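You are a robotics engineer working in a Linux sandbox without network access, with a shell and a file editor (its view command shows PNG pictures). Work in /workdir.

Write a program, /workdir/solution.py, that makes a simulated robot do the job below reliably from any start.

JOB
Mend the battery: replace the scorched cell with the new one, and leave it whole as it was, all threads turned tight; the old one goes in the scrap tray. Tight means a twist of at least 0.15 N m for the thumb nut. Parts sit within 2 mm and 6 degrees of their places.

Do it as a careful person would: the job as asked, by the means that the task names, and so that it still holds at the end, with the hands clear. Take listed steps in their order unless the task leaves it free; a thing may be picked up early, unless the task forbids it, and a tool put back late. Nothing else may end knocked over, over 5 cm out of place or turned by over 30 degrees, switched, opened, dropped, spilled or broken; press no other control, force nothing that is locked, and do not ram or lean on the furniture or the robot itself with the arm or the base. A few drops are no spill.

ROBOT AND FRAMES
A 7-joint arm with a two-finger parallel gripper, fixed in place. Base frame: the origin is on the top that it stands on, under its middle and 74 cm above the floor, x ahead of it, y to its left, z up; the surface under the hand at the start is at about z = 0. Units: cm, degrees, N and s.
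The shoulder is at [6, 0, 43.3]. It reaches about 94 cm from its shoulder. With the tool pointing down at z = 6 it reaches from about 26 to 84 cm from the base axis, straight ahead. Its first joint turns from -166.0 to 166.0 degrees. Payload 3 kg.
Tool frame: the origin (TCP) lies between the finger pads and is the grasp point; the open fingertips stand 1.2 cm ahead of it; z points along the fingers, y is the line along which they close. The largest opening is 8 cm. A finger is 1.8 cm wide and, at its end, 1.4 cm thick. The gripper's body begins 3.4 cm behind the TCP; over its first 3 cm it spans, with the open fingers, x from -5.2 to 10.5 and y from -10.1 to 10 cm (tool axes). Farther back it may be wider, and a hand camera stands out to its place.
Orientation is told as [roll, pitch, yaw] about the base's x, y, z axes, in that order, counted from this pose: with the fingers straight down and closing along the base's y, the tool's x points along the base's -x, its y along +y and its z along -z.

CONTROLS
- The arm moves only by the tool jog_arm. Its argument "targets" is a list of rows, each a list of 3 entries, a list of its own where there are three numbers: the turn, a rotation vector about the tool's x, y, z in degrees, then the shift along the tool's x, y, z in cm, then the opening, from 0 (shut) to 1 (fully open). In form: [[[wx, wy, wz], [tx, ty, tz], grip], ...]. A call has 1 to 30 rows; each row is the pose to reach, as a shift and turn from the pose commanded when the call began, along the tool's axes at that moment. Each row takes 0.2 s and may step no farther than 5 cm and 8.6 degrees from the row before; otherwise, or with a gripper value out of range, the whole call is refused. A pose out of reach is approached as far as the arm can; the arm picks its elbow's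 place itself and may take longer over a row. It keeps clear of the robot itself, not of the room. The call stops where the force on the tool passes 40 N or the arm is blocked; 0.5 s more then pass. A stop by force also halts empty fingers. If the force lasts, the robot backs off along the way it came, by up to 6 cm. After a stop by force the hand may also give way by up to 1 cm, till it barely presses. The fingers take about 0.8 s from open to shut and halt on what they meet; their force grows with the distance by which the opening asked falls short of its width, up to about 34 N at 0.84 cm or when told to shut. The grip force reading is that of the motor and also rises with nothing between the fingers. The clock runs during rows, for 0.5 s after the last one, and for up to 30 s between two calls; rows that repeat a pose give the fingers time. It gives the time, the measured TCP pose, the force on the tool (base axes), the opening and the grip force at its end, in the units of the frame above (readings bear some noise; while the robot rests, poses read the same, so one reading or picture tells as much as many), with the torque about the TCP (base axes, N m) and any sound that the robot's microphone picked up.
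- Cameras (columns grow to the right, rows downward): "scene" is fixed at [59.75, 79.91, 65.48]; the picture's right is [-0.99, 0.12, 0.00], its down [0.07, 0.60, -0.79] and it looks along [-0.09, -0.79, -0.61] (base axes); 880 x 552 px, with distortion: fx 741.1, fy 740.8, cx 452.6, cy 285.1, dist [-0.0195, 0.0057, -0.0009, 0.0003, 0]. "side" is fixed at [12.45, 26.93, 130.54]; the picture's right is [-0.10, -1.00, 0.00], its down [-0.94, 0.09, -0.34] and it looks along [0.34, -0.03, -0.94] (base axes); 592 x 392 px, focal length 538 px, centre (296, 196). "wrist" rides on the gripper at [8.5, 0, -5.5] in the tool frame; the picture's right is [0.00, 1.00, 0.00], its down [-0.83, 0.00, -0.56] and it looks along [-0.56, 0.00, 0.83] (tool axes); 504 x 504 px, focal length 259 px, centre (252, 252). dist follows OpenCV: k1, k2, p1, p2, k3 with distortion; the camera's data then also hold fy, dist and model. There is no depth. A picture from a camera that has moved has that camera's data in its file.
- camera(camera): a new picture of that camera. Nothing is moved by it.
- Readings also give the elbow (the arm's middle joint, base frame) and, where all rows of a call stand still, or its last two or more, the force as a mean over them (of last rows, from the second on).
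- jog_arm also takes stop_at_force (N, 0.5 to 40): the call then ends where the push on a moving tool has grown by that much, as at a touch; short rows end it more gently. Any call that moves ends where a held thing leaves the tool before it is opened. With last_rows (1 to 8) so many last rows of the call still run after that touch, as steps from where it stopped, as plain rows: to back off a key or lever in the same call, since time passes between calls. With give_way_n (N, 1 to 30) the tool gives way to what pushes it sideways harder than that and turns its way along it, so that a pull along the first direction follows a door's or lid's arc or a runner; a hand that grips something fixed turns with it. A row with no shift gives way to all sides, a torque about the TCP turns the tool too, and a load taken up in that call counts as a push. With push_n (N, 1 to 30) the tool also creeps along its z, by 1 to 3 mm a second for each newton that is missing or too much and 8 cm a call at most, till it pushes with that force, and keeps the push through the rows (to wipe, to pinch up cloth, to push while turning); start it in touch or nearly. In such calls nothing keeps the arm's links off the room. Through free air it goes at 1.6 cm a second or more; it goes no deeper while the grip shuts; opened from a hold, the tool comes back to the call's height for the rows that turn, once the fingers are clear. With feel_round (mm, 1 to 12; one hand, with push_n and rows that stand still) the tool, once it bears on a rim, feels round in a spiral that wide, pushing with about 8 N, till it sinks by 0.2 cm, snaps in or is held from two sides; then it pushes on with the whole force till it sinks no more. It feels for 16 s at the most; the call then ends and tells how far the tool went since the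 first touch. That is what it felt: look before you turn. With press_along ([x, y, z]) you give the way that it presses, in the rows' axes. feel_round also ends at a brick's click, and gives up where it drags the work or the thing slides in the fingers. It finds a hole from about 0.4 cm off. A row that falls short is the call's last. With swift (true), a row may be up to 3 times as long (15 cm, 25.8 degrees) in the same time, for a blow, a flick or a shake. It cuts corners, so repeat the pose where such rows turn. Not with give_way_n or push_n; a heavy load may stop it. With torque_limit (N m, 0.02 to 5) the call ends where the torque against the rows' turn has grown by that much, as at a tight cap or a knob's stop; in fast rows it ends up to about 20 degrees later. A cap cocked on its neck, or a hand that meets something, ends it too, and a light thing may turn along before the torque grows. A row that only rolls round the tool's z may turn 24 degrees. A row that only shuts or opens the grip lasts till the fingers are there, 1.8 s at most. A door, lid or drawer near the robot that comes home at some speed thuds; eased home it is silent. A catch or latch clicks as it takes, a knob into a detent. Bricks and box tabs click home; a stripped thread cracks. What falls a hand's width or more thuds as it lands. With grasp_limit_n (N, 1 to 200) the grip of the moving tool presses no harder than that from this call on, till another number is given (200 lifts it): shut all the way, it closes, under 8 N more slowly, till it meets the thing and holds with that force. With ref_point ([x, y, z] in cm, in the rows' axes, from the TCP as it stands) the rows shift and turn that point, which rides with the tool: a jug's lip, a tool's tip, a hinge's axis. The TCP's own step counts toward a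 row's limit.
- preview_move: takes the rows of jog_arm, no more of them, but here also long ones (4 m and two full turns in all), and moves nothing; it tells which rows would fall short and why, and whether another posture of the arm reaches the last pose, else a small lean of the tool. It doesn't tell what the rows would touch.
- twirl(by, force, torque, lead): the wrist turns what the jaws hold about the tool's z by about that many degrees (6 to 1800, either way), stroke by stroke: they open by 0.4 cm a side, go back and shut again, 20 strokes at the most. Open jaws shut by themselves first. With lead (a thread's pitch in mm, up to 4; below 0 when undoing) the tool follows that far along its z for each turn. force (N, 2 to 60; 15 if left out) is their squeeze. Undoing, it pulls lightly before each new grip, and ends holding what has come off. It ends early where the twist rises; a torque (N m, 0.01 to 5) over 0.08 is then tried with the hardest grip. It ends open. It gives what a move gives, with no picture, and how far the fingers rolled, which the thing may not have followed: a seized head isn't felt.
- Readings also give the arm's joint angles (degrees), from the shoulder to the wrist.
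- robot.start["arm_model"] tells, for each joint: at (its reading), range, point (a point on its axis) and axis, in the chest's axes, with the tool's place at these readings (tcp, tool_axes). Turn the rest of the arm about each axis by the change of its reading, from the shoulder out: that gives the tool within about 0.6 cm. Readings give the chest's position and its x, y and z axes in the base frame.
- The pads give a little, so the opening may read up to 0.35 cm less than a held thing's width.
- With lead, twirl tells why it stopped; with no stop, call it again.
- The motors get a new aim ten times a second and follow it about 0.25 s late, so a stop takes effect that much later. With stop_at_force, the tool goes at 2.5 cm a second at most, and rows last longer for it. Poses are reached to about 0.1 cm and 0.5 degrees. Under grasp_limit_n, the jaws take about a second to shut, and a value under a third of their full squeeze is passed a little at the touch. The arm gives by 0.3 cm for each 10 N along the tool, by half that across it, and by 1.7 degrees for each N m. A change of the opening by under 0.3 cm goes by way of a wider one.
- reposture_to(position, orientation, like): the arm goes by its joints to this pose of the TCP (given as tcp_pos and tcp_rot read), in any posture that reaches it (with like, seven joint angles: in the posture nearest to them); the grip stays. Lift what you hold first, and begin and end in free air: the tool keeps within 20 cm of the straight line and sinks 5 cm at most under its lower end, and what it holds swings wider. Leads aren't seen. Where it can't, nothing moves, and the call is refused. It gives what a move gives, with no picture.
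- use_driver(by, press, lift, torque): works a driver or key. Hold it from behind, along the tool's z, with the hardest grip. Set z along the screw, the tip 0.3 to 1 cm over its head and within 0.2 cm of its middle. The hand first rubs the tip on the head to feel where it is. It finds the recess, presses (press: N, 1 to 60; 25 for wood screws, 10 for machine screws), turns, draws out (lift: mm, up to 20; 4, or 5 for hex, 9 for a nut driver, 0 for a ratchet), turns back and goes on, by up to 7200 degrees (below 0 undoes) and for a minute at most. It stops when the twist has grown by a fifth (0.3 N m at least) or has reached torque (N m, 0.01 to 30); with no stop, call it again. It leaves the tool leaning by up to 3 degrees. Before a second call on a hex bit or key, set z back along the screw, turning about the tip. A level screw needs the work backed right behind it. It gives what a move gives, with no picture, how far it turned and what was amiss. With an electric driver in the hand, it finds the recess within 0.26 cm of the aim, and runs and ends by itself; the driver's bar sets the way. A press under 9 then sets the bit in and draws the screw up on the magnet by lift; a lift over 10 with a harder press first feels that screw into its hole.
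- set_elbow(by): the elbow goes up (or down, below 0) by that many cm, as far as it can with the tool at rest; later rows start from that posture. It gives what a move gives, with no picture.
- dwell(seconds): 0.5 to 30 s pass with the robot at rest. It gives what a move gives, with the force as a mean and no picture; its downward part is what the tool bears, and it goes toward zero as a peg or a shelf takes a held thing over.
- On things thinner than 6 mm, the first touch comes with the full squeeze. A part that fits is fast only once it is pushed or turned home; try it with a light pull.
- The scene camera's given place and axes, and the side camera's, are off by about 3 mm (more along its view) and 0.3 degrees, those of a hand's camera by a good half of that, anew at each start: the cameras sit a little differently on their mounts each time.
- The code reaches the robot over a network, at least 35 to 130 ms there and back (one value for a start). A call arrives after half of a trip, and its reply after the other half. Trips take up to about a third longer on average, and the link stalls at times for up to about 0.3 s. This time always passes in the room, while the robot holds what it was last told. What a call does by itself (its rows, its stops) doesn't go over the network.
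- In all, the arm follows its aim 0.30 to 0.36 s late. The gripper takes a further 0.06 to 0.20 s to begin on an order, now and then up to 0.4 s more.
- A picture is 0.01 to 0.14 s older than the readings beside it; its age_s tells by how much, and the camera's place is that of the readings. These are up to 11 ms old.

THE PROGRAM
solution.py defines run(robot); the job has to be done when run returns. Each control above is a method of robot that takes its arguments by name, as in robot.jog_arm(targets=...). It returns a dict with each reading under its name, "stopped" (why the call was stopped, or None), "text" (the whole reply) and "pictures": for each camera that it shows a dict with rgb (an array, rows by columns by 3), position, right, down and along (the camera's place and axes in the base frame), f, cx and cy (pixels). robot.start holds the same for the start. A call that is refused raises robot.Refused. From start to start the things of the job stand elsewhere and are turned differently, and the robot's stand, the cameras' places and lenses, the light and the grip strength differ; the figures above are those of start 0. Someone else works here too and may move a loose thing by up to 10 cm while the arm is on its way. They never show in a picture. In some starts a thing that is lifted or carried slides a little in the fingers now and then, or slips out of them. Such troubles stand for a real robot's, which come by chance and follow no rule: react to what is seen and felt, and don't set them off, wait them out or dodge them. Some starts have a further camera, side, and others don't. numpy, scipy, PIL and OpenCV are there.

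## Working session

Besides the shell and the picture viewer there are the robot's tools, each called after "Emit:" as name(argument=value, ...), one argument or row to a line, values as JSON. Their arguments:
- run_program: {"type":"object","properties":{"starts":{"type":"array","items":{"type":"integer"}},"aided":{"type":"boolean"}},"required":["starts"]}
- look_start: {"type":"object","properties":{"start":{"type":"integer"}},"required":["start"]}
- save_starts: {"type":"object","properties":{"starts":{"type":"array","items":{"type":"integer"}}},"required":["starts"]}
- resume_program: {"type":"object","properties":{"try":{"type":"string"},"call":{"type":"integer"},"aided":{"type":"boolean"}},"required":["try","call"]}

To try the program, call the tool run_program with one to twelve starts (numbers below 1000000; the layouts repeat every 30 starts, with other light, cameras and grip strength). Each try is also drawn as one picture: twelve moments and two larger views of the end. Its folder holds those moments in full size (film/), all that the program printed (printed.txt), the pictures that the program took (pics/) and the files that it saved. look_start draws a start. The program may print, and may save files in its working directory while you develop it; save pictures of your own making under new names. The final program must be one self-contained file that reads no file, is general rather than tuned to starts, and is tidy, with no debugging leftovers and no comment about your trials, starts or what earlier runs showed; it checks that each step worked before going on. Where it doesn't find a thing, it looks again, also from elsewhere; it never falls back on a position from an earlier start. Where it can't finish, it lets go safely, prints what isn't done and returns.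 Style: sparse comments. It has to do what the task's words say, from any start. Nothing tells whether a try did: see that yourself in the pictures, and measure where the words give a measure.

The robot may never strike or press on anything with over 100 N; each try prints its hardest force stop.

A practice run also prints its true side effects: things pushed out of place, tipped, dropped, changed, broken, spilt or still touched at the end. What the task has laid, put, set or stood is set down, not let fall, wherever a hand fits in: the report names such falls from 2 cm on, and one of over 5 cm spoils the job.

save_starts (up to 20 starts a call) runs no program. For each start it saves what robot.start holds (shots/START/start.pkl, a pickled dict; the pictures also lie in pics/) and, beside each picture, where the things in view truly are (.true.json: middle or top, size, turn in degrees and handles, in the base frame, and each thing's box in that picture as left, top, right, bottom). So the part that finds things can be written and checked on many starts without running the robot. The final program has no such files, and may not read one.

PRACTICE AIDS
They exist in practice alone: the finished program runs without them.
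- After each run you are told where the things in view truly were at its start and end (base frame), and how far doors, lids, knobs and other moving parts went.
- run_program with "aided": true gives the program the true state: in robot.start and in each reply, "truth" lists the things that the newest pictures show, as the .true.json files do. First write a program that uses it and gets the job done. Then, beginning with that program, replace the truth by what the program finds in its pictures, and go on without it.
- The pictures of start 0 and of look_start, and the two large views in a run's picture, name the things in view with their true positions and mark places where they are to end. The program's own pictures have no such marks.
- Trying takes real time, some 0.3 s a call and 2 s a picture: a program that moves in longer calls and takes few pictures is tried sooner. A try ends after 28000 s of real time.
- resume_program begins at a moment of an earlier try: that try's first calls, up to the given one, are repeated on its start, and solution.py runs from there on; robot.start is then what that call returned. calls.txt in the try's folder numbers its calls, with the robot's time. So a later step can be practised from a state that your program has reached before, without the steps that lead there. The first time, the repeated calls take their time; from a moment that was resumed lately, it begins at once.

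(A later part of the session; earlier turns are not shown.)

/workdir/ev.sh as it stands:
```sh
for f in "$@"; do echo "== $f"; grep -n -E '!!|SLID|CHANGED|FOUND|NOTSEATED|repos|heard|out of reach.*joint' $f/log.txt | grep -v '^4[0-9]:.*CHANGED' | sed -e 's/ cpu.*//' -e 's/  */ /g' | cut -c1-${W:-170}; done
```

```bash
cd /workdir && cat src/e_hand.py
```

```text
# ---------------------------------------------------------------- picking and placing

Grip = namedtuple("Grip", "cost at across width depth toe")
Grasp = namedtuple("Grasp", "cost tool grip")

# Where to grip a part, in its own frame. `depth` is how far that point lies ahead of the TCP, and
# `toe` how far the fingertips must stay above the part's lowest point.
GRIPS = {
    "nut": [Grip(0, (0, 0, 0.235), Y, 2.25, 0.485, 0.13)],
    "new cell": [Grip(5 * (2.6 - z), (0, 0, z), Y, 1.82, 0.35, 0.15) for z in (2.6, 1.3, 0, -1.3, -2.6)],
    "old cell": [Grip(cost, (0, 0, z), Y, 1.82, 0.35, 0.15) for cost, z in ((0, 2.6), (1, 0), (2, -2.6))],
    "plate": [Grip(0, (0, 0, 0.6), Y, 1.6, 0.82, 0.33)]
    + [Grip(60 + abs(x), (x, 0, 0), Y, 2.4, 0.7, 0.1) for x in (0, -3, 3)],
    "cover": [Grip(3 * abs(x) + 8 * (2 - z), (x, 0, z), Y, 3.8, 0.3, 0.3) for x in (0, -2, 2, -4, 4, -6, 6) for z in (2, -2)]
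    + [Grip(0, (x, y, 0), Z, 6.5, 0.3, 0.3) for x in (-6.9, 6.9) for y in (-1.3, 1.3)],
}
SPARE = 1.3
SINKING, BETWEEN_PADS = (0.02, 0.02, 0.6, 0.2, 0.3, 0.2), (0.3, 0.04, 0.3, 0.5, 6, 0.7)


def turning_steps(thing):
    """The part's directions that should point up after one more move, on its way to standing upright."""
    up = thing.pose[2, :3]
    if thing.kind in ROUND:
        aside = up * (1, 1, 0) if abs(up[2]) < 0.98 else thing.pose[1, :3] * (1, 1, 0)
        halfway = [apply(pose(turn=turn * Z), aside / norm(aside)) for turn in range(0, 360, 45)]
    else:
        halfway = [X, -X] if thing.kind == "cover" else []
    ways = [way for way in [Z] + halfway if angle(way, up) < 125 and way[2] > up[2] - 0.3]
    # The hand cannot lean far with a nut on the board; set down a little short, the nut tips the rest of the way.
    return [apply(pose(turn=swing(way, up) * short / max(angle(way, up), 1)), way) for way in ways
            for short in ((0, 8, 16) if thing.kind == "nut" and angle(way, up) > 60 else (0,))] + [up]


class Hand:
    def __init__(self, bench):
        self.bench, self.arm = bench, bench.arm
        self.as_seen = self.bias = np.eye(4)

    # -- planning

    def grasps(self, thing, up):
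        """Tool poses that grip the thing as it lies and could set it down with `up` on top, the plainest first."""
        bench, out = self.bench, []
        sky, bottom, points = thing.pose[2, :3], thing.bottom(), thing.points()
        spins = (0, 180)
        if thing.kind in ROUND:
            spins = bearing(sky if abs(sky[2]) < 0.99 else bench.frame[:3, 0] @ thing.pose[:3, :3]) + np.arange(0, 360, 15)
        for grip, spin in itertools.product(GRIPS[thing.kind], spins):
            frame = pose(grip.at, swing(Y, grip.across)) @ pose(turn=spin * Z)
            hand = hand_shape(grip.width + SPARE)
            for pitch in range(0, 360, 10) if abs(frame[:3, 1] @ sky) < 0.6 else ():
                local = frame @ pose(turn=pitch * Y) @ DOWN @ pose(-grip.depth * Z)
                now, later = angle(-local[:3, 2], sky), angle(-local[:3, 2], up)
                if now > 52 or later > 72:
                    continue
                tool = thing.pose @ local
                lift = max(0, bottom + grip.toe - Thing("hand", tool, hand[:6]).bottom())
                tool = moved(tool, lift * Z)
                if lift < 0.8 and Thing("hand", tool, hand[6:]).distance(points) > 0.4:
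                    cost = grip.cost + max(now, 0.8 * later) + abs(yaw_and_lean(tool)[0] - bench.yaw) / 20
                    out.append(Grasp(cost + 30 * abs(tool[2, 1]), tool, grip))
        return sorted(out, key=lambda grasp: grasp.cost)

    def choose_grasp(self, thing, up, usable):
        """The plainest grasp that the hand has room for, and whose pose of the part in the hand is usable."""
        bench, grasps = self.bench, self.grasps(thing, up)
        for margin in (0.7, 0.3, 0.12) if thing in bench.loose else (0.2,):
            for grasp in list(grasps):
                if bench.can_lower(grasp.tool, grasp.grip.width + SPARE, thing, margin):
                    if usable(inverse(grasp.tool) @ thing.pose):
                        return grasp
                    grasps = [other for other in grasps if other is not grasp]
        return None

    def free_places(self, thing):
        """Poses on the board, the handiest first."""
        bench, out = self.bench, []
        turned = min(yaw_and_lean(self.arm.aim)[0] - bench.yaw, 90)
        for x, y in itertools.product(np.arange(-28, 29, 2.0), np.arange(-13.5, 14, 1.5)):
            at = bench.spot(x, y, 0)
            reach = norm((at - SHOULDER)[:2])
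            cost = norm((at - thing.at)[:2]) + 3 * max(0, 44 - reach, reach - 68) + 1.5 * max(0, abs(y) - 10)
            cost += 3 * (y * bench.front < 0)
            if thing is not bench.new_cell:
                cost += 1.5 * max(0, 13 - norm((at - bench.new_cell.at)[:2]))
            if 35 < reach < 75 and (abs(x) > 11 or abs(y) > 6):
                out += [(cost + abs(turn - turned) / 30, x, y, turn) for turn in (0, 90, -90, 180)]
        return [bench.frame @ pose((x, y, 0), turn * Z) for _, x, y, turn in sorted(out)]

    @staticmethod
    def holding_at(place, in_hand, up=Z):
        """The tool pose that holds a part at a place with `up` on top, the hand turned as the place is."""
        tool = with_up(up) @ inverse(in_hand)
        return place @ pose(turn=-yaw_and_lean(tool)[0] * Z) @ tool

    def parking(self, thing, in_hand, up):
        """A tool pose that sets the part down on the bare board, or None."""
        bench = self.bench
        opening = GRIPS[thing.kind][0].width + SPARE if abs(in_hand[1, 2]) < 0.7 else FULL_OPENING
        level = self.holding_at(np.eye(4), in_hand, up)
        level = moved(level, (BOARD_TOP - thing.posed(level @ in_hand).bottom()) * Z)
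        levels = [moved(level, z * Z) for z in np.arange(0, 0.65 if thing.kind == "nut" else 0.15, 0.1)]
        level = next((t for t in levels if bench.clears_ground(bench.frame @ t, opening)), None)
        if level is None:
            return None
        for room, place in itertools.product((2.5, 1.2), self.free_places(thing)):
            tool = place @ level
            load = thing.posed(tool @ in_hand)
            if (bench.on_board(load.corners(), 1.0).all() and bench.gap(load, [thing]) > room
                    and bench.can_lower(tool, opening, thing, room * 0.6)):
                return tool
        return None

    # -- picking

    def reach_for(self, thing, up=Z, usable=lambda in_hand: True):
        """Looks at the thing again and brings the open fingers round it. Returns the grasp, or None if there is none."""
        arm, bench = self.arm, self.bench
        for _ in range(5):
            bench.find_lost()
            grasp = self.choose_grasp(thing, up, usable)
            if grasp is None:
                return None
            bench.travel(at_height(grasp.tool, max(OVER_PACK, grasp.tool[2, 3] + 3.5)))
            pictures = [bench.look()]
            if not bench.recheck(pictures + [bench.look("scene")]):
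                break
        else:
            raise Setback("things do not stay where they were")
        relative = inverse(thing.pose) @ grasp.tool
        arm.jaws(grasp.grip.width + SPARE)
        arm.move(moved(grasp.tool, 3.5 * Z))
        pictures.append(bench.look())
        place, quality = refine(thing, pictures, bench.others(thing), FLAT, spans=(12, 7, 4, 2.5, 2))
        if thing not in bench.loose:
            place = place if norm(place[:3, 3] - thing.at) < 0.2 else thing.pose
        elif quality < least_quality(thing) or bench.evidence(thing, pictures[1:]).share(place) < 0.55:
            bench.lose(thing)
            raise Setback("it is not where it was")
        thing.pose, tool = place, place @ relative
        if thing.kind == "new cell" and tilt(thing) < 20 and bench.polarity * white_ring(thing, pictures) < -0.5:
            thing.pose = place @ pose(turn=180 * X)
            raise Setback("it stands on its head")
        arm.move(moved(tool, 2.8 * Z))
        if not arm.creep(moved(tool, 0.1 * Z), 4) and not arm.creep(moved(tool, 0.1 * Z), 4):
            if arm.tool[2, 3] > tool[2, 3] + 0.3:
                if thing in bench.loose:
                    bench.lose(thing)
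                raise Setback("the hand met something on its way down")
            tool = at_height(tool, arm.tool[2, 3] + 0.05)
        arm.settle(tool)
        return grasp

    def pick(self, thing, up=Z, usable=lambda in_hand: True):
        """Grips the thing and lifts it clear; says whether there was a way to."""
        grasp = self.reach_for(thing, up, usable)
        if grasp is None:
            return False
        self.arm.jaws(0)
        self.take(thing, grasp.grip)
        self.lift()
        return True

    def take(self, thing, grip):
        """Notes how a thing that has just been gripped sits in the hand."""
        arm, bench = self.arm, self.bench
        if not -0.45 < arm.opening - grip.width < 0.2:
            arm.jaws(max(arm.opening, grip.width + SPARE))
            bench.lose(thing)
            raise Setback("the fingers did not close on it")
        arm.grip, arm.held_width, bench.held = 0.0, arm.opening, thing
        between = inverse(arm.tool) @ thing.pose @ pose(grip.at)
        if thing.kind in ROUND:
            squared = swing(between[:3, 2], between[:3, 2] * (1, 0, 1))
        else:
            across = between[:3, :3] @ grip.across
            squared = swing(across, across * Y)
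        bench.in_hand = moved(between, -between[1, 3] * Y, squared) @ inverse(pose(grip.at))
        thing.pose = arm.tool @ bench.in_hand
        place, quality = refine(thing, [bench.look()], bench.others(thing), BETWEEN_PADS, arm.tool[:3, :3])
        if quality < 0.6 or thing.kind == "old cell":
            place = thing.pose
        self.as_seen = inverse(arm.tool) @ place
        # One view judges a small round part's distance poorly, so for these only changes of the view count.
        if thing.kind not in ROUND or norm(place[:3, 3] - thing.at) > 0.45:
            bench.in_hand = self.as_seen
        self.bias = bench.in_hand @ inverse(self.as_seen)
        if thing not in bench.loose:
            bench.loose.append(thing)

    def check_load(self):
        """Looks whether the held thing has slid between the pads, and takes the plainest motion that explains it."""
        bench, tool = self.bench, self.arm.tool
        picture, others = bench.look(), bench.others(bench.held)
        seen, evidence = bench.held.posed(tool @ self.as_seen), bench.evidence(bench.held, [picture])
        across = tool[:3, 1]
        level = np.cross(Z, across) / norm(across[:2])
        frame = np.column_stack([level, across, np.cross(level, across)])
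        moves = [(0.4 * frame[:, 2], 0 * Z), (0.4 * level, 0 * Z), (0 * Z, 5 * across)]
        _, best = refine(seen, [picture], others, (0.004, 0.004, 0.004, 0.03, 0.03, 0.03), spans=(2, 2))
        for spread, ways in ((SINKING, 1), (BETWEEN_PADS, 3)):
            _, far = evidence.climb(seen.pose, moves[:ways])
            place, quality = max((refine(seen.posed(start), [picture], others, spread, frame, wide + (7, 4, 2.5, 2))
                                  for start, wide in ((seen.pose, ()), (seen.pose, (24, 16, 10)), (far, (16, 10)))),
                                 key=lambda fit: fit[1])
            if quality > max(best + 0.12, 0.58):
                self.as_seen = inverse(tool) @ place
                bench.in_hand = self.bias @ self.as_seen
            best = max(best, quality)
        bench.held.pose = tool @ bench.in_hand
        return picture

    def lift(self):
        """Draws the load straight up, gently, till it is off the ground and off the pack."""
        arm, bench = self.arm, self.bench
        load = bench.held.posed(arm.tool @ bench.in_hand)
        height = 1.5
        while height < 12 and bench.gap(load.posed(moved(load.pose, height * Z))) < 0.9:
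            height += 0.5
        top = moved(arm.aim, height * Z)
        if not any(arm.creep(top, force) for force in (6, 9, 12, 12)):
            raise Setback("it sticks")

    # -- placing

    def set_down(self, planner):
        """Carries the load to the tool pose that the planner gives, feels for the ground and lets go."""
        arm, bench = self.arm, self.bench
        tool, planned, heights = None, None, []
        for _ in range(10):
            changed = bench.recheck([self.check_load(), bench.look("scene")])
            if tool is None or changed or abs(apply(planned - bench.in_hand, skin(bench.held.kind))).max() > 0.4:
                planned, tool = bench.in_hand, planner(bench.in_hand)
                if tool is None:
                    raise Setback("there is no room to set it down")
                heights = [max(tool[2, 3] + 5, 13), tool[2, 3] + 2.5]
            if not heights:
                break
            bench.travel(at_height(tool, heights.pop(0)))
        else:
            raise Setback("things do not stay where they were")
        if arm.creep(moved(tool, 0.5 * Z), 3) or arm.creep(moved(tool, 0.5 * Z), 3):
            leeway = Thing("hand", tool, hand_shape(0)[6:]).bottom() - BOARD_TOP - 0.3
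            arm.creep(moved(tool, -min(1.0, leeway) * Z), 2.5, 0.12)
        if arm.tool[2, 3] > tool[2, 3] + 1.6:
            raise Setback("something is in the way")
        self.check_load()
        self.let_go()

    def let_go(self):
        arm = self.arm
        self.bench.held = None
        arm.jaws(arm.opening + (SPARE if arm.held_width else 0.4))
        self.rise()

    def rise(self):
        arm = self.arm
        arm.creep(moved(arm.aim, 2.5 * Z), 6)
        if arm.aim[2, 3] < OVER_PACK:
            arm.move(at_height(arm.aim, OVER_PACK))

    def park(self, up=Z):
        thing = self.bench.held
        self.set_down(lambda in_hand: self.parking(thing, in_hand, up))
        askew = swing(thing.pose[:3, :3] @ up, Z)
        thing.pose = resting(thing.posed(moved(thing.pose, turn=askew)))
        if max(norm(askew), angle(up, Z), norm(yaw_and_lean(self.arm.aim)[1])) > 7:
            self.bench.lose(thing)

    def tidy(self, thing):
        """Moves a part to a free place, turning it as far toward upright as one grasp allows."""
        for up in turning_steps(thing):
            if self.pick(thing, up, lambda in_hand: self.parking(thing, in_hand, up) is not None):
                self.park(up)
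                return
        raise Failure(f"the hand cannot get at the {thing.kind}")

    def recover(self):
        """Gets the hand free again after a setback."""
        arm, bench = self.arm, self.bench
        if bench.held and not arm.held_width:
            bench.held.pose = arm.tool @ bench.in_hand
            bench.lose(bench.held)
            bench.held = None
            arm.call("dwell", seconds=3)
        if bench.held:
            self.lift()
            self.check_load()
            rests = turning_steps(bench.held) + RESTS[bench.held.kind]
            self.park(next((up for up in rests if self.parking(bench.held, bench.in_hand, up) is not None), Z))
        else:
            self.rise()

    def give_up(self):
        """Lets go of any load safely and lifts the hand away."""
        arm = self.arm
        for _ in range(3):
            with suppress(Setback):
                self.recover()
                break
        with suppress(Setback):
            if self.bench.held:
                arm.creep(at_height(arm.aim, 1.5), 3, 0.3)
                self.let_go()
        with suppress(Setback):
            arm.move(at_height(arm.aim, max(28, arm.aim[2, 3])))
```

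```bash
cd /workdir && cat src/f_job.py src/z_dev.py; cat drops.py mkdrops.py replay.py
```

```text
# ---------------------------------------------------------------- the job

THREAD_MM, THREAD_LENGTH, TWIRL_N, TIGHTEN_NM = 0.8, 0.45, 30, 0.24
# Heights above its seat at which a part first comes between others, meets its studs or well, and counts as
# having gone in; how far aside it may be when it meets them, and the height of that mouth in its own frame.
Entry = namedtuple("Entry", "clear meets home leeway mouth")
ENTRIES = {"nut": Entry(0.9, 0.9, 0.7, 0.1, -0.7), "new cell": Entry(6.5, 2.0, 0.8, 0.1, -3.25),
           "plate": Entry(2.9, 2.9, 0.6, 0.14, 0), "cover": Entry(7.4, 1.15, 0.45, 0.14, 3.25)}
OFFSETS = np.stack(np.meshgrid(*[np.arange(-0.6, 0.61, 0.03)] * 2), -1).reshape(-1, 2)


class Job:
    def __init__(self, robot):
        self.arm = Arm(robot)
        self.bench = Bench(self.arm)
        self.hand = Hand(self.bench)
        self.plate = self.old_cell = None
        self.cells, self.seats = [], {}
        self.laid_down = False

    def seat(self, thing):
        return self.bench.holder.pose @ pose((self.seats.get(thing, 0), 0, SEAT[thing.kind]))

    def on_seat(self, thing):
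        off = apply(inverse(self.seat(thing)), thing.at)
        return norm(off[:2]) < 0.35 and abs(off[2]) < (0.75 if thing.kind == "nut" else 0.3) and tilt(thing) < 7

    def note_seated(self, thing):
        self.bench.release(thing)
        thing.pose = at_height(self.seat(thing), thing.at[2]) if thing.kind == "nut" else self.seat(thing)

    def find_lost(self, thing):
        """Finds whatever has strayed; a part that fell back into its place no longer counts as loose."""
        self.bench.find_lost()
        if thing in self.bench.loose and self.on_seat(thing):
            self.note_seated(thing)

    def check_seat(self, thing):
        """Looks from two sides whether a part sits in its place; if not, it will be looked for."""
        bench = self.bench
        over = at_height(thing.pose, OVER_PACK + 1)[:3, 3]
        pictures = [bench.look_from(over, bench.yaw + turn) for turn in (90, 0)]
        thing.pose, quality = refine(thing, pictures, bench.others(thing), (0.15, 0.15, 0.3, 3, 3, 3))
        if quality > 0.45 and self.on_seat(thing) and bench.evidence(thing, pictures).share(thing.pose) > 0.55:
            self.note_seated(thing)
        else:
            bench.lose(thing)

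    def survey(self):
        bench = self.bench
        bench.survey()
        self.seats = dict(zip(bench.nuts, (-STUD_X, STUD_X)))
        self.plate = Thing("plate", bench.frame @ pose(SEAT["plate"] * Z))
        self.cells = [Thing("cell", bench.frame @ pose((i * WELL_PITCH, 0, SEAT["cell"]))) for i in range(-2, 3)]
        bench.things += [self.plate] + self.cells

    # -- taking apart

    def spin(self, nut, until, **options):
        """Twirls a nut on its stud till the robot reports the given end. Returns how far the fingers rolled."""
        if self.hand.reach_for(nut) is None:
            raise Failure("the hand cannot get at a thumb nut")
        rolled = 0
        for _ in range(6):
            stopped = self.arm.call("twirl", force=TWIRL_N, **options)
            rolled += self.arm.state.get("fingers rolled", 0)
            if until in stopped:
                return rolled
        self.arm.jaws(GRIPS["nut"][0].width + SPARE)
        self.bench.lose(nut)
        raise Setback("a thumb nut does not follow its thread")

    def unscrew(self, nut):
        grip = GRIPS["nut"][0]
        self.spin(nut, "come off", by=-1800, lead=-THREAD_MM)
        nut.pose = at_height(nut.pose, self.arm.tool[2, 3] - grip.at[2] - grip.depth)
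        self.hand.take(nut, grip)
        self.hand.lift()

    def remove(self, thing):
        """Takes a part off the pack and sets it on the board."""
        bench, hand = self.bench, self.hand
        self.find_lost(thing)
        if thing in bench.loose:
            if thing.bottom() > BOARD_TOP + 0.2 or bench.gap(thing, [thing]) < 1.2:
                hand.tidy(thing)
            return
        if thing.kind == "nut":
            self.unscrew(thing)
        elif not hand.pick(thing):
            raise Failure(f"the hand cannot get at the {thing.kind}")
        hand.park()

    def find_scorched(self):
        """The scorched cell is the one whose sleeve is not green; the others alternate, which tells its way up."""
        bench = self.bench
        for x, side in itertools.product((0, 2), (bench.front, -bench.front)):
            picture = bench.look_from(bench.spot(x, 0, OVER_PACK), bench.yaw - 90 * side)
            sleeve = [(across, 0.8 * side, z) for across in (-0.3, 0, 0.3) for z in np.arange(0, 2.9, 0.2)]
            green = [sample(picture.mask("green"), picture.project(apply(cell.pose, sleeve))[None]).mean()
                     for cell in self.cells]
            first, second = np.argsort(green)[:2]
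            if green[second] - green[first] > 0.25:
                break
        else:
            raise Failure("no cell looks scorched")
        self.old_cell = self.cells[first]
        self.old_cell.kind, self.old_cell.solids = "old cell", SHAPES["old cell"]
        self.seats[self.old_cell] = self.seats[bench.new_cell] = (first - 2) * WELL_PITCH
        votes = [white_ring(cell, [picture]) * (-1) ** abs(i - first) for i, cell in enumerate(self.cells) if i != first]
        bench.polarity = -1 if sum(votes) < -1 else 1

    def tray_place(self, in_hand):
        """A tool pose that lays the old cell in the tray as flat as the hand can, or None."""
        bench, cell = self.bench, self.old_cell
        if bench.tray in bench.lost:
            return None
        slant = np.degrees(np.arctan2(in_hand[0, 2], -in_hand[2, 2]))
        options = []
        for steep, side, turn, shift in itertools.product((0, 10, 22, 30, 37, 90, 50), (1, -1), range(0, 360, 30),
                                                          (0, -1.2, 1.2, -2.5, 2.5)):
            lean = (side * steep - slant) % 180 - 90
            cost = (110 if steep == 50 else steep) + 0.5 * abs(lean) + 12 * abs(np.sin(np.radians(turn))) + 2 * abs(shift)
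            if abs(lean) < 65:
                options.append((cost, lean, turn, shift))
        for _, lean, turn, shift in sorted(options):
            tool = pose(turn=turn * Z) @ DOWN @ pose(turn=-lean * Y)
            load = cell.posed(tool @ in_hand)
            tool = moved(tool, (shift - load.at[0], -load.at[1], TRAY_FLOOR - load.bottom()))
            inside = (abs(cell.posed(tool @ in_hand).corners()[:, :2]) < (4.9, 3.3)).all()
            tool = at_height(bench.tray.pose, bench.tray.bottom() - BOARD_TOP) @ tool
            if inside and bench.can_lower(tool, 3.2, cell, 0.1) and bench.hand_fits(moved(tool, 0.5 * Z), 3.2, cell, 0.5):
                return tool
        return None

    def in_tray(self):
        return self.bench.in_tray(self.old_cell.at) and self.old_cell.bottom() < self.bench.tray.at[2] - 0.2

    def scrap(self):
        bench, hand, cell = self.bench, self.hand, self.old_cell
        for _ in range(6):
            self.find_lost(cell)
            if bench.recheck([bench.look(), bench.look("scene")]):
                self.find_lost(cell)
            done = self.laid_down and self.in_tray()
            if not done and hand.pick(cell, cell.pose[2, :3], lambda in_hand: self.tray_place(in_hand) is not None):
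                hand.set_down(self.tray_place)
                self.laid_down = True
                bench.lose(cell)
                self.arm.call("dwell", seconds=2)
            elif self.in_tray():
                bench.release(cell)
                return
            else:
                hand.tidy(cell)
        raise Failure("the old cell does not stay in the tray")

    # -- putting together

    def find_studs(self):
        bench = self.bench
        pictures = [bench.look_from(bench.spot(x, 0, OVER_PACK), bench.yaw + turn) for x, turn in ((0, -90), (0, 0), (9, 0))]
        place, quality = refine(bench.holder.posed(bench.frame), pictures, bench.others(bench.holder),
                                (0.06, 0.06, 0.001, 0.001, 0.001, 0.4), spans=(4, 2.5, 2))
        if quality > 0.5:
            bench.holder.pose = place

    def seating(self, thing, in_hand):
        seat = self.seat(thing)
        return self.hand.holding_at(seat, in_hand) if thing.kind in ROUND else seat @ inverse(in_hand)

    def can_seat(self, thing, in_hand):
        tool = self.seating(thing, in_hand)
        return (norm(yaw_and_lean(tool)[1]) < (3 if thing.kind == "nut" else 25) and in_hand[2, 3] > 0.4
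                and self.bench.can_lower(tool, GRIPS[thing.kind][0].width + SPARE, thing, 0.1))

    def insert(self):
        """Lowers the held part onto its seat; where it meets a rim instead, tries again a little to the side."""
        arm, bench, hand = self.arm, self.bench, self.hand
        thing = bench.held
        entry, seat = ENTRIES[thing.kind], self.seat(thing)
        rests = THREAD_LENGTH if thing.kind == "nut" else 0

        def tool_at(height, offset=(0, 0)):
            return moved(self.seating(thing, bench.in_hand), seat[:3, :3] @ (*offset, height))

        def mouth():
            return apply(inverse(seat) @ arm.tool @ bench.in_hand, entry.mouth * Z) - entry.mouth * Z

        hand.check_load()
        bench.travel(tool_at(entry.clear + 2.0))
        hand.check_load()
        if entry.clear > entry.meets:
            arm.settle(tool_at(entry.clear + 0.6))
            if not any(arm.creep(tool_at(entry.meets + 0.6), 3.5) for _ in range(2)):
                raise Setback("it does not go in")
        odds = 1 / (1 + ((OFFSETS / (0.13, 0.09)) ** 2).sum(1)) ** 1.5
        hover = entry.meets + 0.4
        for _ in range(14):
            if thing.kind != "new cell":
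                hand.check_load()
            offset = OFFSETS[odds.argmax()]
            arm.settle(tool_at(hover, offset), apply(bench.in_hand, entry.mouth * Z))
            for height, force, step in ((entry.meets - 0.5, 4, 0.1), (0.4, 6, 0.3), (-0.8, 5, 0.12)):
                target = tool_at(height, offset)
                if target[2, 3] < arm.aim[2, 3] and not arm.creep(target, force, step):
                    if mouth()[2] < rests + 0.15 or not arm.creep(target, force + 2, step):
                        break
            if thing.kind == "new cell" and abs(mouth()[2] - entry.meets) < 0.6:
                arm.follow([arm.aim] * 2, push_n=6, feel_round=4, press_along=(-arm.aim[2, :3]).tolist())
                arm.aim = arm.tool
            if mouth()[2] < entry.home:
                return
            odds *= 1 - 0.97 * np.exp(-(norm(OFFSETS - mouth()[:2], axis=1) / entry.leeway) ** 4)
            hover = max(entry.meets, mouth()[2]) + 0.4
            arm.creep(at_height(arm.aim, tool_at(hover + 0.1)[2, 3]), 10)
        raise Setback("it does not go in")

    def refit(self, thing):
        arm, bench, hand = self.arm, self.bench, self.hand
        for _ in range(10):
            self.find_lost(thing)
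            if thing not in bench.loose:
                return
            if tilt(thing) < 45:
                self.find_studs()
            if not hand.pick(thing, Z, lambda in_hand: self.can_seat(thing, in_hand)):
                hand.tidy(thing)
                continue
            self.insert()
            thing.pose = at_height(self.seat(thing), (arm.tool @ bench.in_hand)[2, 3])
            if thing.kind == "nut":
                bench.held = arm.held_width = None
                arm.call("twirl", by=360, force=TWIRL_N, lead=THREAD_MM)
            hand.let_go()
            self.check_seat(thing)
        raise Failure(f"the {thing.kind} does not stay in its place")

    def tighten(self, nut):
        rolled = self.spin(nut, "torque asked for", by=1800, lead=THREAD_MM, torque=TIGHTEN_NM)
        self.hand.let_go()
        nut.pose = self.seat(nut)
        self.check_seat(nut)
        self.find_lost(nut)
        return rolled

    def screw_on(self, nut):
        for _ in range(4):
            self.refit(nut)
            rolled = self.tighten(nut)
            if nut not in self.bench.loose and (rolled > 1200 or nut.at[2] < SEAT["nut"] + 0.25):
                return
            # A nut that goes tight while it is still high is cocked: start it anew.
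            self.remove(nut)
        raise Failure("a thumb nut does not run down its thread")

    def leave(self):
        bench = self.bench
        self.check_seat(bench.cover)
        self.find_lost(bench.cover)
        bench.travel(tool_pose(within_reach(bench.spot(0, 0, 28)), bench.yaw))
        if bench.cover in bench.loose:
            raise Failure("the cover does not sit right")

    # -- the whole

    def steps(self):
        bench = self.bench
        return [
            ("find the battery, the new cell and the tray", self.survey),
            ("take off the first thumb nut", lambda: self.remove(bench.nuts[0])),
            ("take off the second thumb nut", lambda: self.remove(bench.nuts[1])),
            ("take off the cover", lambda: self.remove(bench.cover)),
            ("take off the contact plate", lambda: self.remove(self.plate)),
            ("find the scorched cell", self.find_scorched),
            ("put the scorched cell in the scrap tray", self.scrap),
            ("put in the new cell", lambda: self.refit(bench.new_cell)),
            ("put back the contact plate", lambda: self.refit(self.plate)),
            ("put back the cover", lambda: self.refit(bench.cover)),
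            ("screw the first thumb nut tight", lambda: self.screw_on(bench.nuts[0])),
            ("screw the second thumb nut tight", lambda: self.screw_on(bench.nuts[1])),
            ("check that the first thumb nut is still tight", lambda: self.tighten(bench.nuts[0])),
            ("check the cover and stand clear", self.leave),
        ]

    def persist(self, step):
        last = None
        for attempt in range(12):
            try:
                if attempt:
                    self.hand.recover()
                step()
                return
            except Setback as why:
                last = why
        raise Failure(str(last))

    def mend(self):
        """Does the job; returns the steps that are not done."""
        steps, undone = self.steps(), []
        for i, (name, step) in enumerate(steps):
            try:
                self.persist(step)
            except Failure as why:
                print(f"Could not {name}: {why}.")
                self.hand.give_up()
                # With the old cell out of its well, the pack can still be put together.
                if step != self.scrap or self.old_cell not in self.bench.loose:
                    return undone + [name for name, _ in steps[i:]]
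                self.bench.release(self.old_cell)
                undone.append(name)
        return undone


def run(robot):
    undone = Job(robot).mend()
    print("Not done: " + "; ".join(undone) + "." if undone else "The battery is mended.")


# ---- development harness
import json as _json, sys as _sys, traceback as _tb, os as _os, time as _time
_L = open(_os.environ.get('DEVLOG', 'log.txt'), 'w')
np.set_printoptions(precision=2, suppress=True, linewidth=200)
def log(*a):
    _L.write(' '.join(map(str, a)) + '\n'); _L.flush()
class _Proxy:
    def __init__(s, robot):
        s.r = robot; s.start = robot.start; s.Refused = robot.Refused; s.n = 0; s.seen = {}
        s.J = open(_os.environ.get('DEVJ', 'replies.txt'), 'w'); s.save('start', {}, robot.start)
    def save(s, name, k, o):
        d = {a: b for a, b in o.items() if a != 'pictures'}
        d['pics'] = {c: [np.array(p['position']).tolist(), p['age_s'], int(np.asarray(p['rgb'], np.int64).sum())] for c, p in o.get('pictures', {}).items()}
        s.J.write(_json.dumps([name, k, d], default=lambda v: np.asarray(v).tolist()) + '\n'); s.J.flush()
    def __getattr__(s, name):
        def f(**k):
            _provoke(s, name, k)
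            o = getattr(s.r, name)(**k); s.n += 1; s.save(name, k, o)
            st = '/'.join([fr.name for fr in _tb.extract_stack()[:-1] if fr.name not in ('run', '<module>', '_run_code', '_run_module_as_main', 'mend', 'call', 'follow', 'picture', 'g', '<lambda>', '<listcomp>', 'persist')])
            if name == 'camera': log(s.n, st, k['camera'])
            elif 'tcp_pos' in o:
                extra = [l[:110] for l in o['text'].split('\n') if not l.startswith(('time', 'tcp_', 'contact_f', 'wrist_t', 'opening', 'gripper_f', 'joint', 'elbow', 'chest', 'mean f', 'stops so', 'joints allow'))]
                log(s.n, st, name[:5], 't', o['time'], o['tcp_pos'], o['tcp_rot'], 'op', o['opening'], 'Fz', o['contact_force'][2], 'j', [round(o['joint angles'][i]) for i in (2, 4, 5)], '|'.join(extra).split(': the force on the tool changed')[0])
            else: log(s.n, st, name, o['text'].replace('\n', '|'))
            if 'truth' in o and name == 'camera':
                t = o['truth']; t = t['things'] if isinstance(t, dict) else t
                for q in t:
                    if 'centre' not in q or q['name'] in ('leaflet', 'grey work board'): continue
                    v = np.r_[q['centre'], q['tilt']/10]; old = s.seen.setdefault(q['name'], [])
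                    if not any(abs(v - w).max() < .15 for w in old[-{'battery cell': 9, 'thumb nut': 30}.get(q['name'], 1):]):
                        old.append(v); log('   TRUTH', q['name'], q['centre'], 'yaw', q['yaw'], 'tilt', q['tilt'])
            return o
        return f
def _after(cls, name, show):
    old = getattr(cls, name)
    def g(self, *a, **k):
        t = _time.process_time(); r = old(self, *a, **k); m = show(self, r, *a)
        if m is not None: log('   #', name, m, 'cpu %.1f' % (_time.process_time() - t))
        return r
    setattr(cls, name, g)
def _d(t): return f"{t.kind} {t.at} yaw {bearing(t.pose[:3, 0]):.1f} up {t.pose[:3, 2]}"
_refine = refine
def refine(thing, *a, **k):
    p, q = _refine(thing, *a, **k); log('   . refine', _d(thing.posed(p)), 'd', p[:3, 3] - thing.at, 'q %.2f' % q); return p, q
_after(Bench, 'survey', lambda s, r: '; '.join(_d(t) for t in s.things) + str({c: (e[:3, 3], turn_of(e)) for c, e in s.errors.items()}))
_after(Bench, 'recheck', lambda s, r, *a: ('CHANGED ' + '; '.join(_d(t) for t in s.loose) + ' lost ' + str([t.kind for t in s.lost])) if r else None)
_after(Bench, 'search', lambda s, r, t: 'FOUND ' + _d(t))
def _ih(s, r, *a):
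    new = bool(a) or abs(apply(s._last - s.bench.in_hand, skin(s.bench.held.kind))).max() > 0.2
    if new: s._last = s.bench.in_hand
    return f"{'' if a else 'SLID '}{_d(s.bench.held)} in hand {s.bench.in_hand[:3, 3]} {swing(-Z, s.bench.in_hand[:3, 2])}" if new else None
_after(Hand, 'check_load', _ih); _after(Hand, 'take', _ih)
_after(Job, 'check_seat', lambda s, r, t: ('NOTSEATED ' if t in s.bench.loose else 'seated ') + _d(t))
_wr = white_ring
def white_ring(*a):
    v = _wr(*a); log('   . white_ring', a[2:], v); return v
def _init(self, *a):
    Exception.__init__(self, *a); log('   !!', type(self).__name__, *a)
Setback.__init__ = Failure.__init__ = _init
_JOB = []; _DROPS = {}; _count = {}
_after(Job, '__init__', lambda s, r, *a: _JOB.append(s))
def _provoke(s, name, k):
    b = _JOB[0].bench
    if name != 'jog_arm' or not b.held or not b.arm.held_width or len(k) > 1 or len(k['targets']) < 6: return
    key = b.held.kind; _count[key] = _count.get(key, 0) + 1
    plan = _DROPS.get(str(s.start['tcp_pos'][:2]), _DROPS.get('all', {}))
    if (key, _count[key]) in plan:
        first = int(plan[key, _count[key]] * (len(k['targets']) - 4))
        for row in k['targets'][first:first + 3]: row[2] = (b.arm.opening + 0.8) / 8
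        k['targets'] += [[k['targets'][-1][0], k['targets'][-1][1], 0.0] for _ in range(5)]
        log('   !! PROVOKED', key, _count[key])
_run = run
def run(robot):
    _run(_Proxy(robot)); log('END cpu', _time.process_time())
_DROPS.update({'[45.84, 28.98]': {('nut', 2): 0.6, ('new cell', 2): 0.4}, '[48.7, -11.12]': {('nut', 2): 0.35, ('old cell', 1): 0.5}, '[33.56, 28.79]': {('cover', 1): 0.7, ('new cell', 1): 0.9}, '[47.67, -9.02]': {('plate', 1): 0.5, ('nut', 9): 0.5}, '[49.92, -9.88]': {('plate', 1): 0.2, ('old cell', 1): 0.2}, '[51.57, 7.33]': {('cover', 1): 0.35, ('new cell', 2): 0.7}, '[43.46, -21.55]': {('nut', 2): 0.8, ('nut', 4): 0.7, ('cover', 3): 0.5}, '[46.81, 12.75]': {('old cell', 1): 0.0, ('plate', 4): 0.75}})
from util import *
def write(plan):
    open('drops.py','w').write('_DROPS.update(%r)\n' % {str(start(s)['tcp_pos'][:2]):p for s,p in plan.items()})
import json,glob,os,sys,numpy as np,cv2,types
from util import *
class Stop(BaseException): pass
class Fake:
    class Refused(Exception): pass
    def __init__(s,folder,upto=10**9):
        s.R=[json.loads(l) for l in open(folder+'/replies.txt')]; s.upto=upto
        s.files={c:sorted(glob.glob(f'{folder}/pics/*_{c}.png'),key=lambda p:int(os.path.basename(p).split('_')[0])) for c in('wrist','scene','side')}
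        s.idx={c:0 for c in s.files}; s.n=0; s.path={}; s.start=s.reply(0)
    def reply(s,i):
        d=dict(s.R[i][2]); d['pictures']={}
        for c,(pos,age,chk) in d.pop('pics').items():
            for j in range(s.idx[c],len(s.files[c])):
                p=loadpic(s.files[c][j])
                if int(p['rgb'].astype(np.int64).sum())==chk: s.idx[c]=j; break
            else: raise RuntimeError(f'no picture for call {i} {c}')
            p['position']=np.array(pos); d['pictures'][c]=p; s.path[i,c]=s.files[c][j]
        return d
    def __getattr__(s,name):
        def f(**k):
            s.n+=1
            if s.n>s.upto or s.n>=len(s.R): raise Stop()
            if s.R[s.n][0]!=name or (name=='camera' and s.R[s.n][1]!=k): print('DIVERGED at',s.n,name,s.R[s.n][0]); raise Stop()
            return s.reply(s.n)
        return f
def module(path='solution.py'):
    os.environ['DEVLOG']='/tmp/replay_log.txt'; os.environ['DEVJ']='/dev/null'
    m=types.ModuleType('sol'); exec(compile(open(path).read(),path,'exec'),m.__dict__); return m
def replay(folder,upto=10**9,path=None):
    """returns module, job, {call: Picture}"""
    m=module(path or folder+'/solution.py'); r=Fake(folder,upto); J=[]
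    class Lazy(dict):
        def __getitem__(d,k):
            f,po,w,sc=dict.__getitem__(d,k); p=m.Picture(loadpic(f),sc); p.pose=po; p.white=w; return p
    P=Lazy()
    old=m.Bench.look
    def look(self,*a,**k):
        p=old(self,*a,**k); P[r.n]=(r.path[r.n,r.R[r.n][1]['camera']],p.pose,p.white,p.screens); return p
    m.Bench.look=look
    oi=m.Job.__init__
    def init(self,*a): J.append(self); oi(self,*a)
    m.Job.__init__=init
    try: m.run(r)
    except Stop: pass
    return m,J[0],P
def draw(p,things,votes=None,size=None):
    im=np.clip(p.rgb,0,255).astype(np.uint8).copy()
    if votes is not None:
        im[votes>0]=(im[votes>0]*0.3+np.array([255,0,255])*0.7).astype(np.uint8); im[votes==0]//=2
    for t in things:
        for o in p.outlines(t): cv2.polylines(im,[np.round(o*16).astype(np.int32)],True,(0,255,0) if t.kind not in('hand','arm') else (255,255,0),1,cv2.LINE_AA,4)
    if size:
        k=size/max(im.shape[:2]); im=cv2.resize(im,None,fx=k,fy=k,interpolation=cv2.INTER_AREA); o=np.zeros((size,size,3),np.uint8); o[:im.shape[0],:im.shape[1]]=im[:size,:size]; im=o
    return im
```

```bash
cd /workdir && W=200 bash ev.sh runs/018_start21 | head -50; cat util.py ed.py | head -60
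```

```text
== runs/018_start21
80: !! PROVOKED nut 2
82: !! Setback it slipped out of the fingers
109: # search FOUND nut [53.76 14.33 10.98] yaw -46.3 up [-0.01 0.03 1. ]
205: # search FOUND nut [51.44 20.75 2.11] yaw -78.5 up [-0. -0. 1.]
445: !! PROVOKED old cell 1
447: !! Setback it slipped out of the fingers
476: # search FOUND old cell [61.76 12.66 2.31] yaw -54.0 up [-0.59 0.81 0. ]
488: !! Setback it is not where it was
576: !! Setback the arm did not get to its place
603: # search FOUND old cell [61.82 12.6 2.31] yaw -53.3 up [-0.6 0.8 0. ]
615: !! Setback it is not where it was
708: !! Setback the arm did not get to its place
712: !! Setback the arm did not get to its place
716: !! Setback the arm did not get to its place
720: !! Setback the arm did not get to its place
724: !! Setback the arm did not get to its place
728: !! Setback the arm did not get to its place
732: !! Setback the arm did not get to its place
736: !! Setback the arm did not get to its place
737: !! Failure the arm did not get to its place
741: !! Setback the arm did not get to its place
744: !! Setback the arm did not get to its place
747: !! Setback the arm did not get to its place
750: !! Setback the arm did not get to its place
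753: !! Setback the arm did not get to its place
756: !! Setback the arm did not get to its place
759: !! Setback the arm did not get to its place
762: !! Setback the arm did not get to its place
765: !! Setback the arm did not get to its place
768: !! Setback the arm did not get to its place
771: !! Setback the arm did not get to its place
774: !! Setback the arm did not get to its place
775: !! Failure the arm did not get to its place
import json,glob,pickle,numpy as np,cv2
from PIL import Image
def truth(s):
    T={}
    for f in glob.glob(f'shots/{s}/pics/*.true.json'):
        for t in json.load(open(f))['things']:
            if 'centre' in t: T[(t['name'],tuple(t['centre']))]=t
    o={}
    for k,t in T.items(): o.setdefault(k[0],[]).append(t)
    return o
def start(s): return pickle.load(open(f'shots/{s}/start.pkl','rb'))
def proj(c,P):
    P=np.asarray(P,float)-c['position'];z=P@np.asarray(c['along']);x=P@np.asarray(c['right'])/z;y=P@np.asarray(c['down'])/z
    if c.get('dist') is not None:
        k1,k2,p1,p2,k3=c['dist'];r=x*x+y*y;g=1+r*(k1+r*(k2+r*k3))
        x,y=x*g+2*p1*x*y+p2*(r+2*x*x),y*g+p1*(r+2*y*y)+2*p2*x*y
    return np.stack([c['f']*x+c['cx'],c.get('fy',c['f'])*y+c['cy']],-1)
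def loadpic(p):
    c=json.load(open(p.replace('.png','.json')))
    for k in('position','right','down','along'):c[k]=np.array(c[k],float)
    c['rgb']=np.array(Image.open(p).convert('RGB'));return c
def sheet(ims,n,path):
    ims=list(ims)
    while len(ims)%n: ims.append(np.zeros_like(ims[0]))
    Image.fromarray(np.vstack([np.hstack(ims[i:i+n]) for i in range(0,len(ims),n)])).save(path)
def edit(path, *pairs):
    s = open(path).read()
    for a, b in zip(pairs[::2], pairs[1::2]):
        assert s.count(a) == 1, (path, s.count(a), a)
        s = s.replace(a, b)
    open(path, 'w').write(s)
def between(path, a, b, new):
    s = open(path).read()
    assert s.count(a) == 1, (path, s.count(a), a)
    i = s.index(a); j = len(s) if b is None else s.index(b, i + 1)
    open(path, 'w').write(s[:i] + new + s[j:])
```

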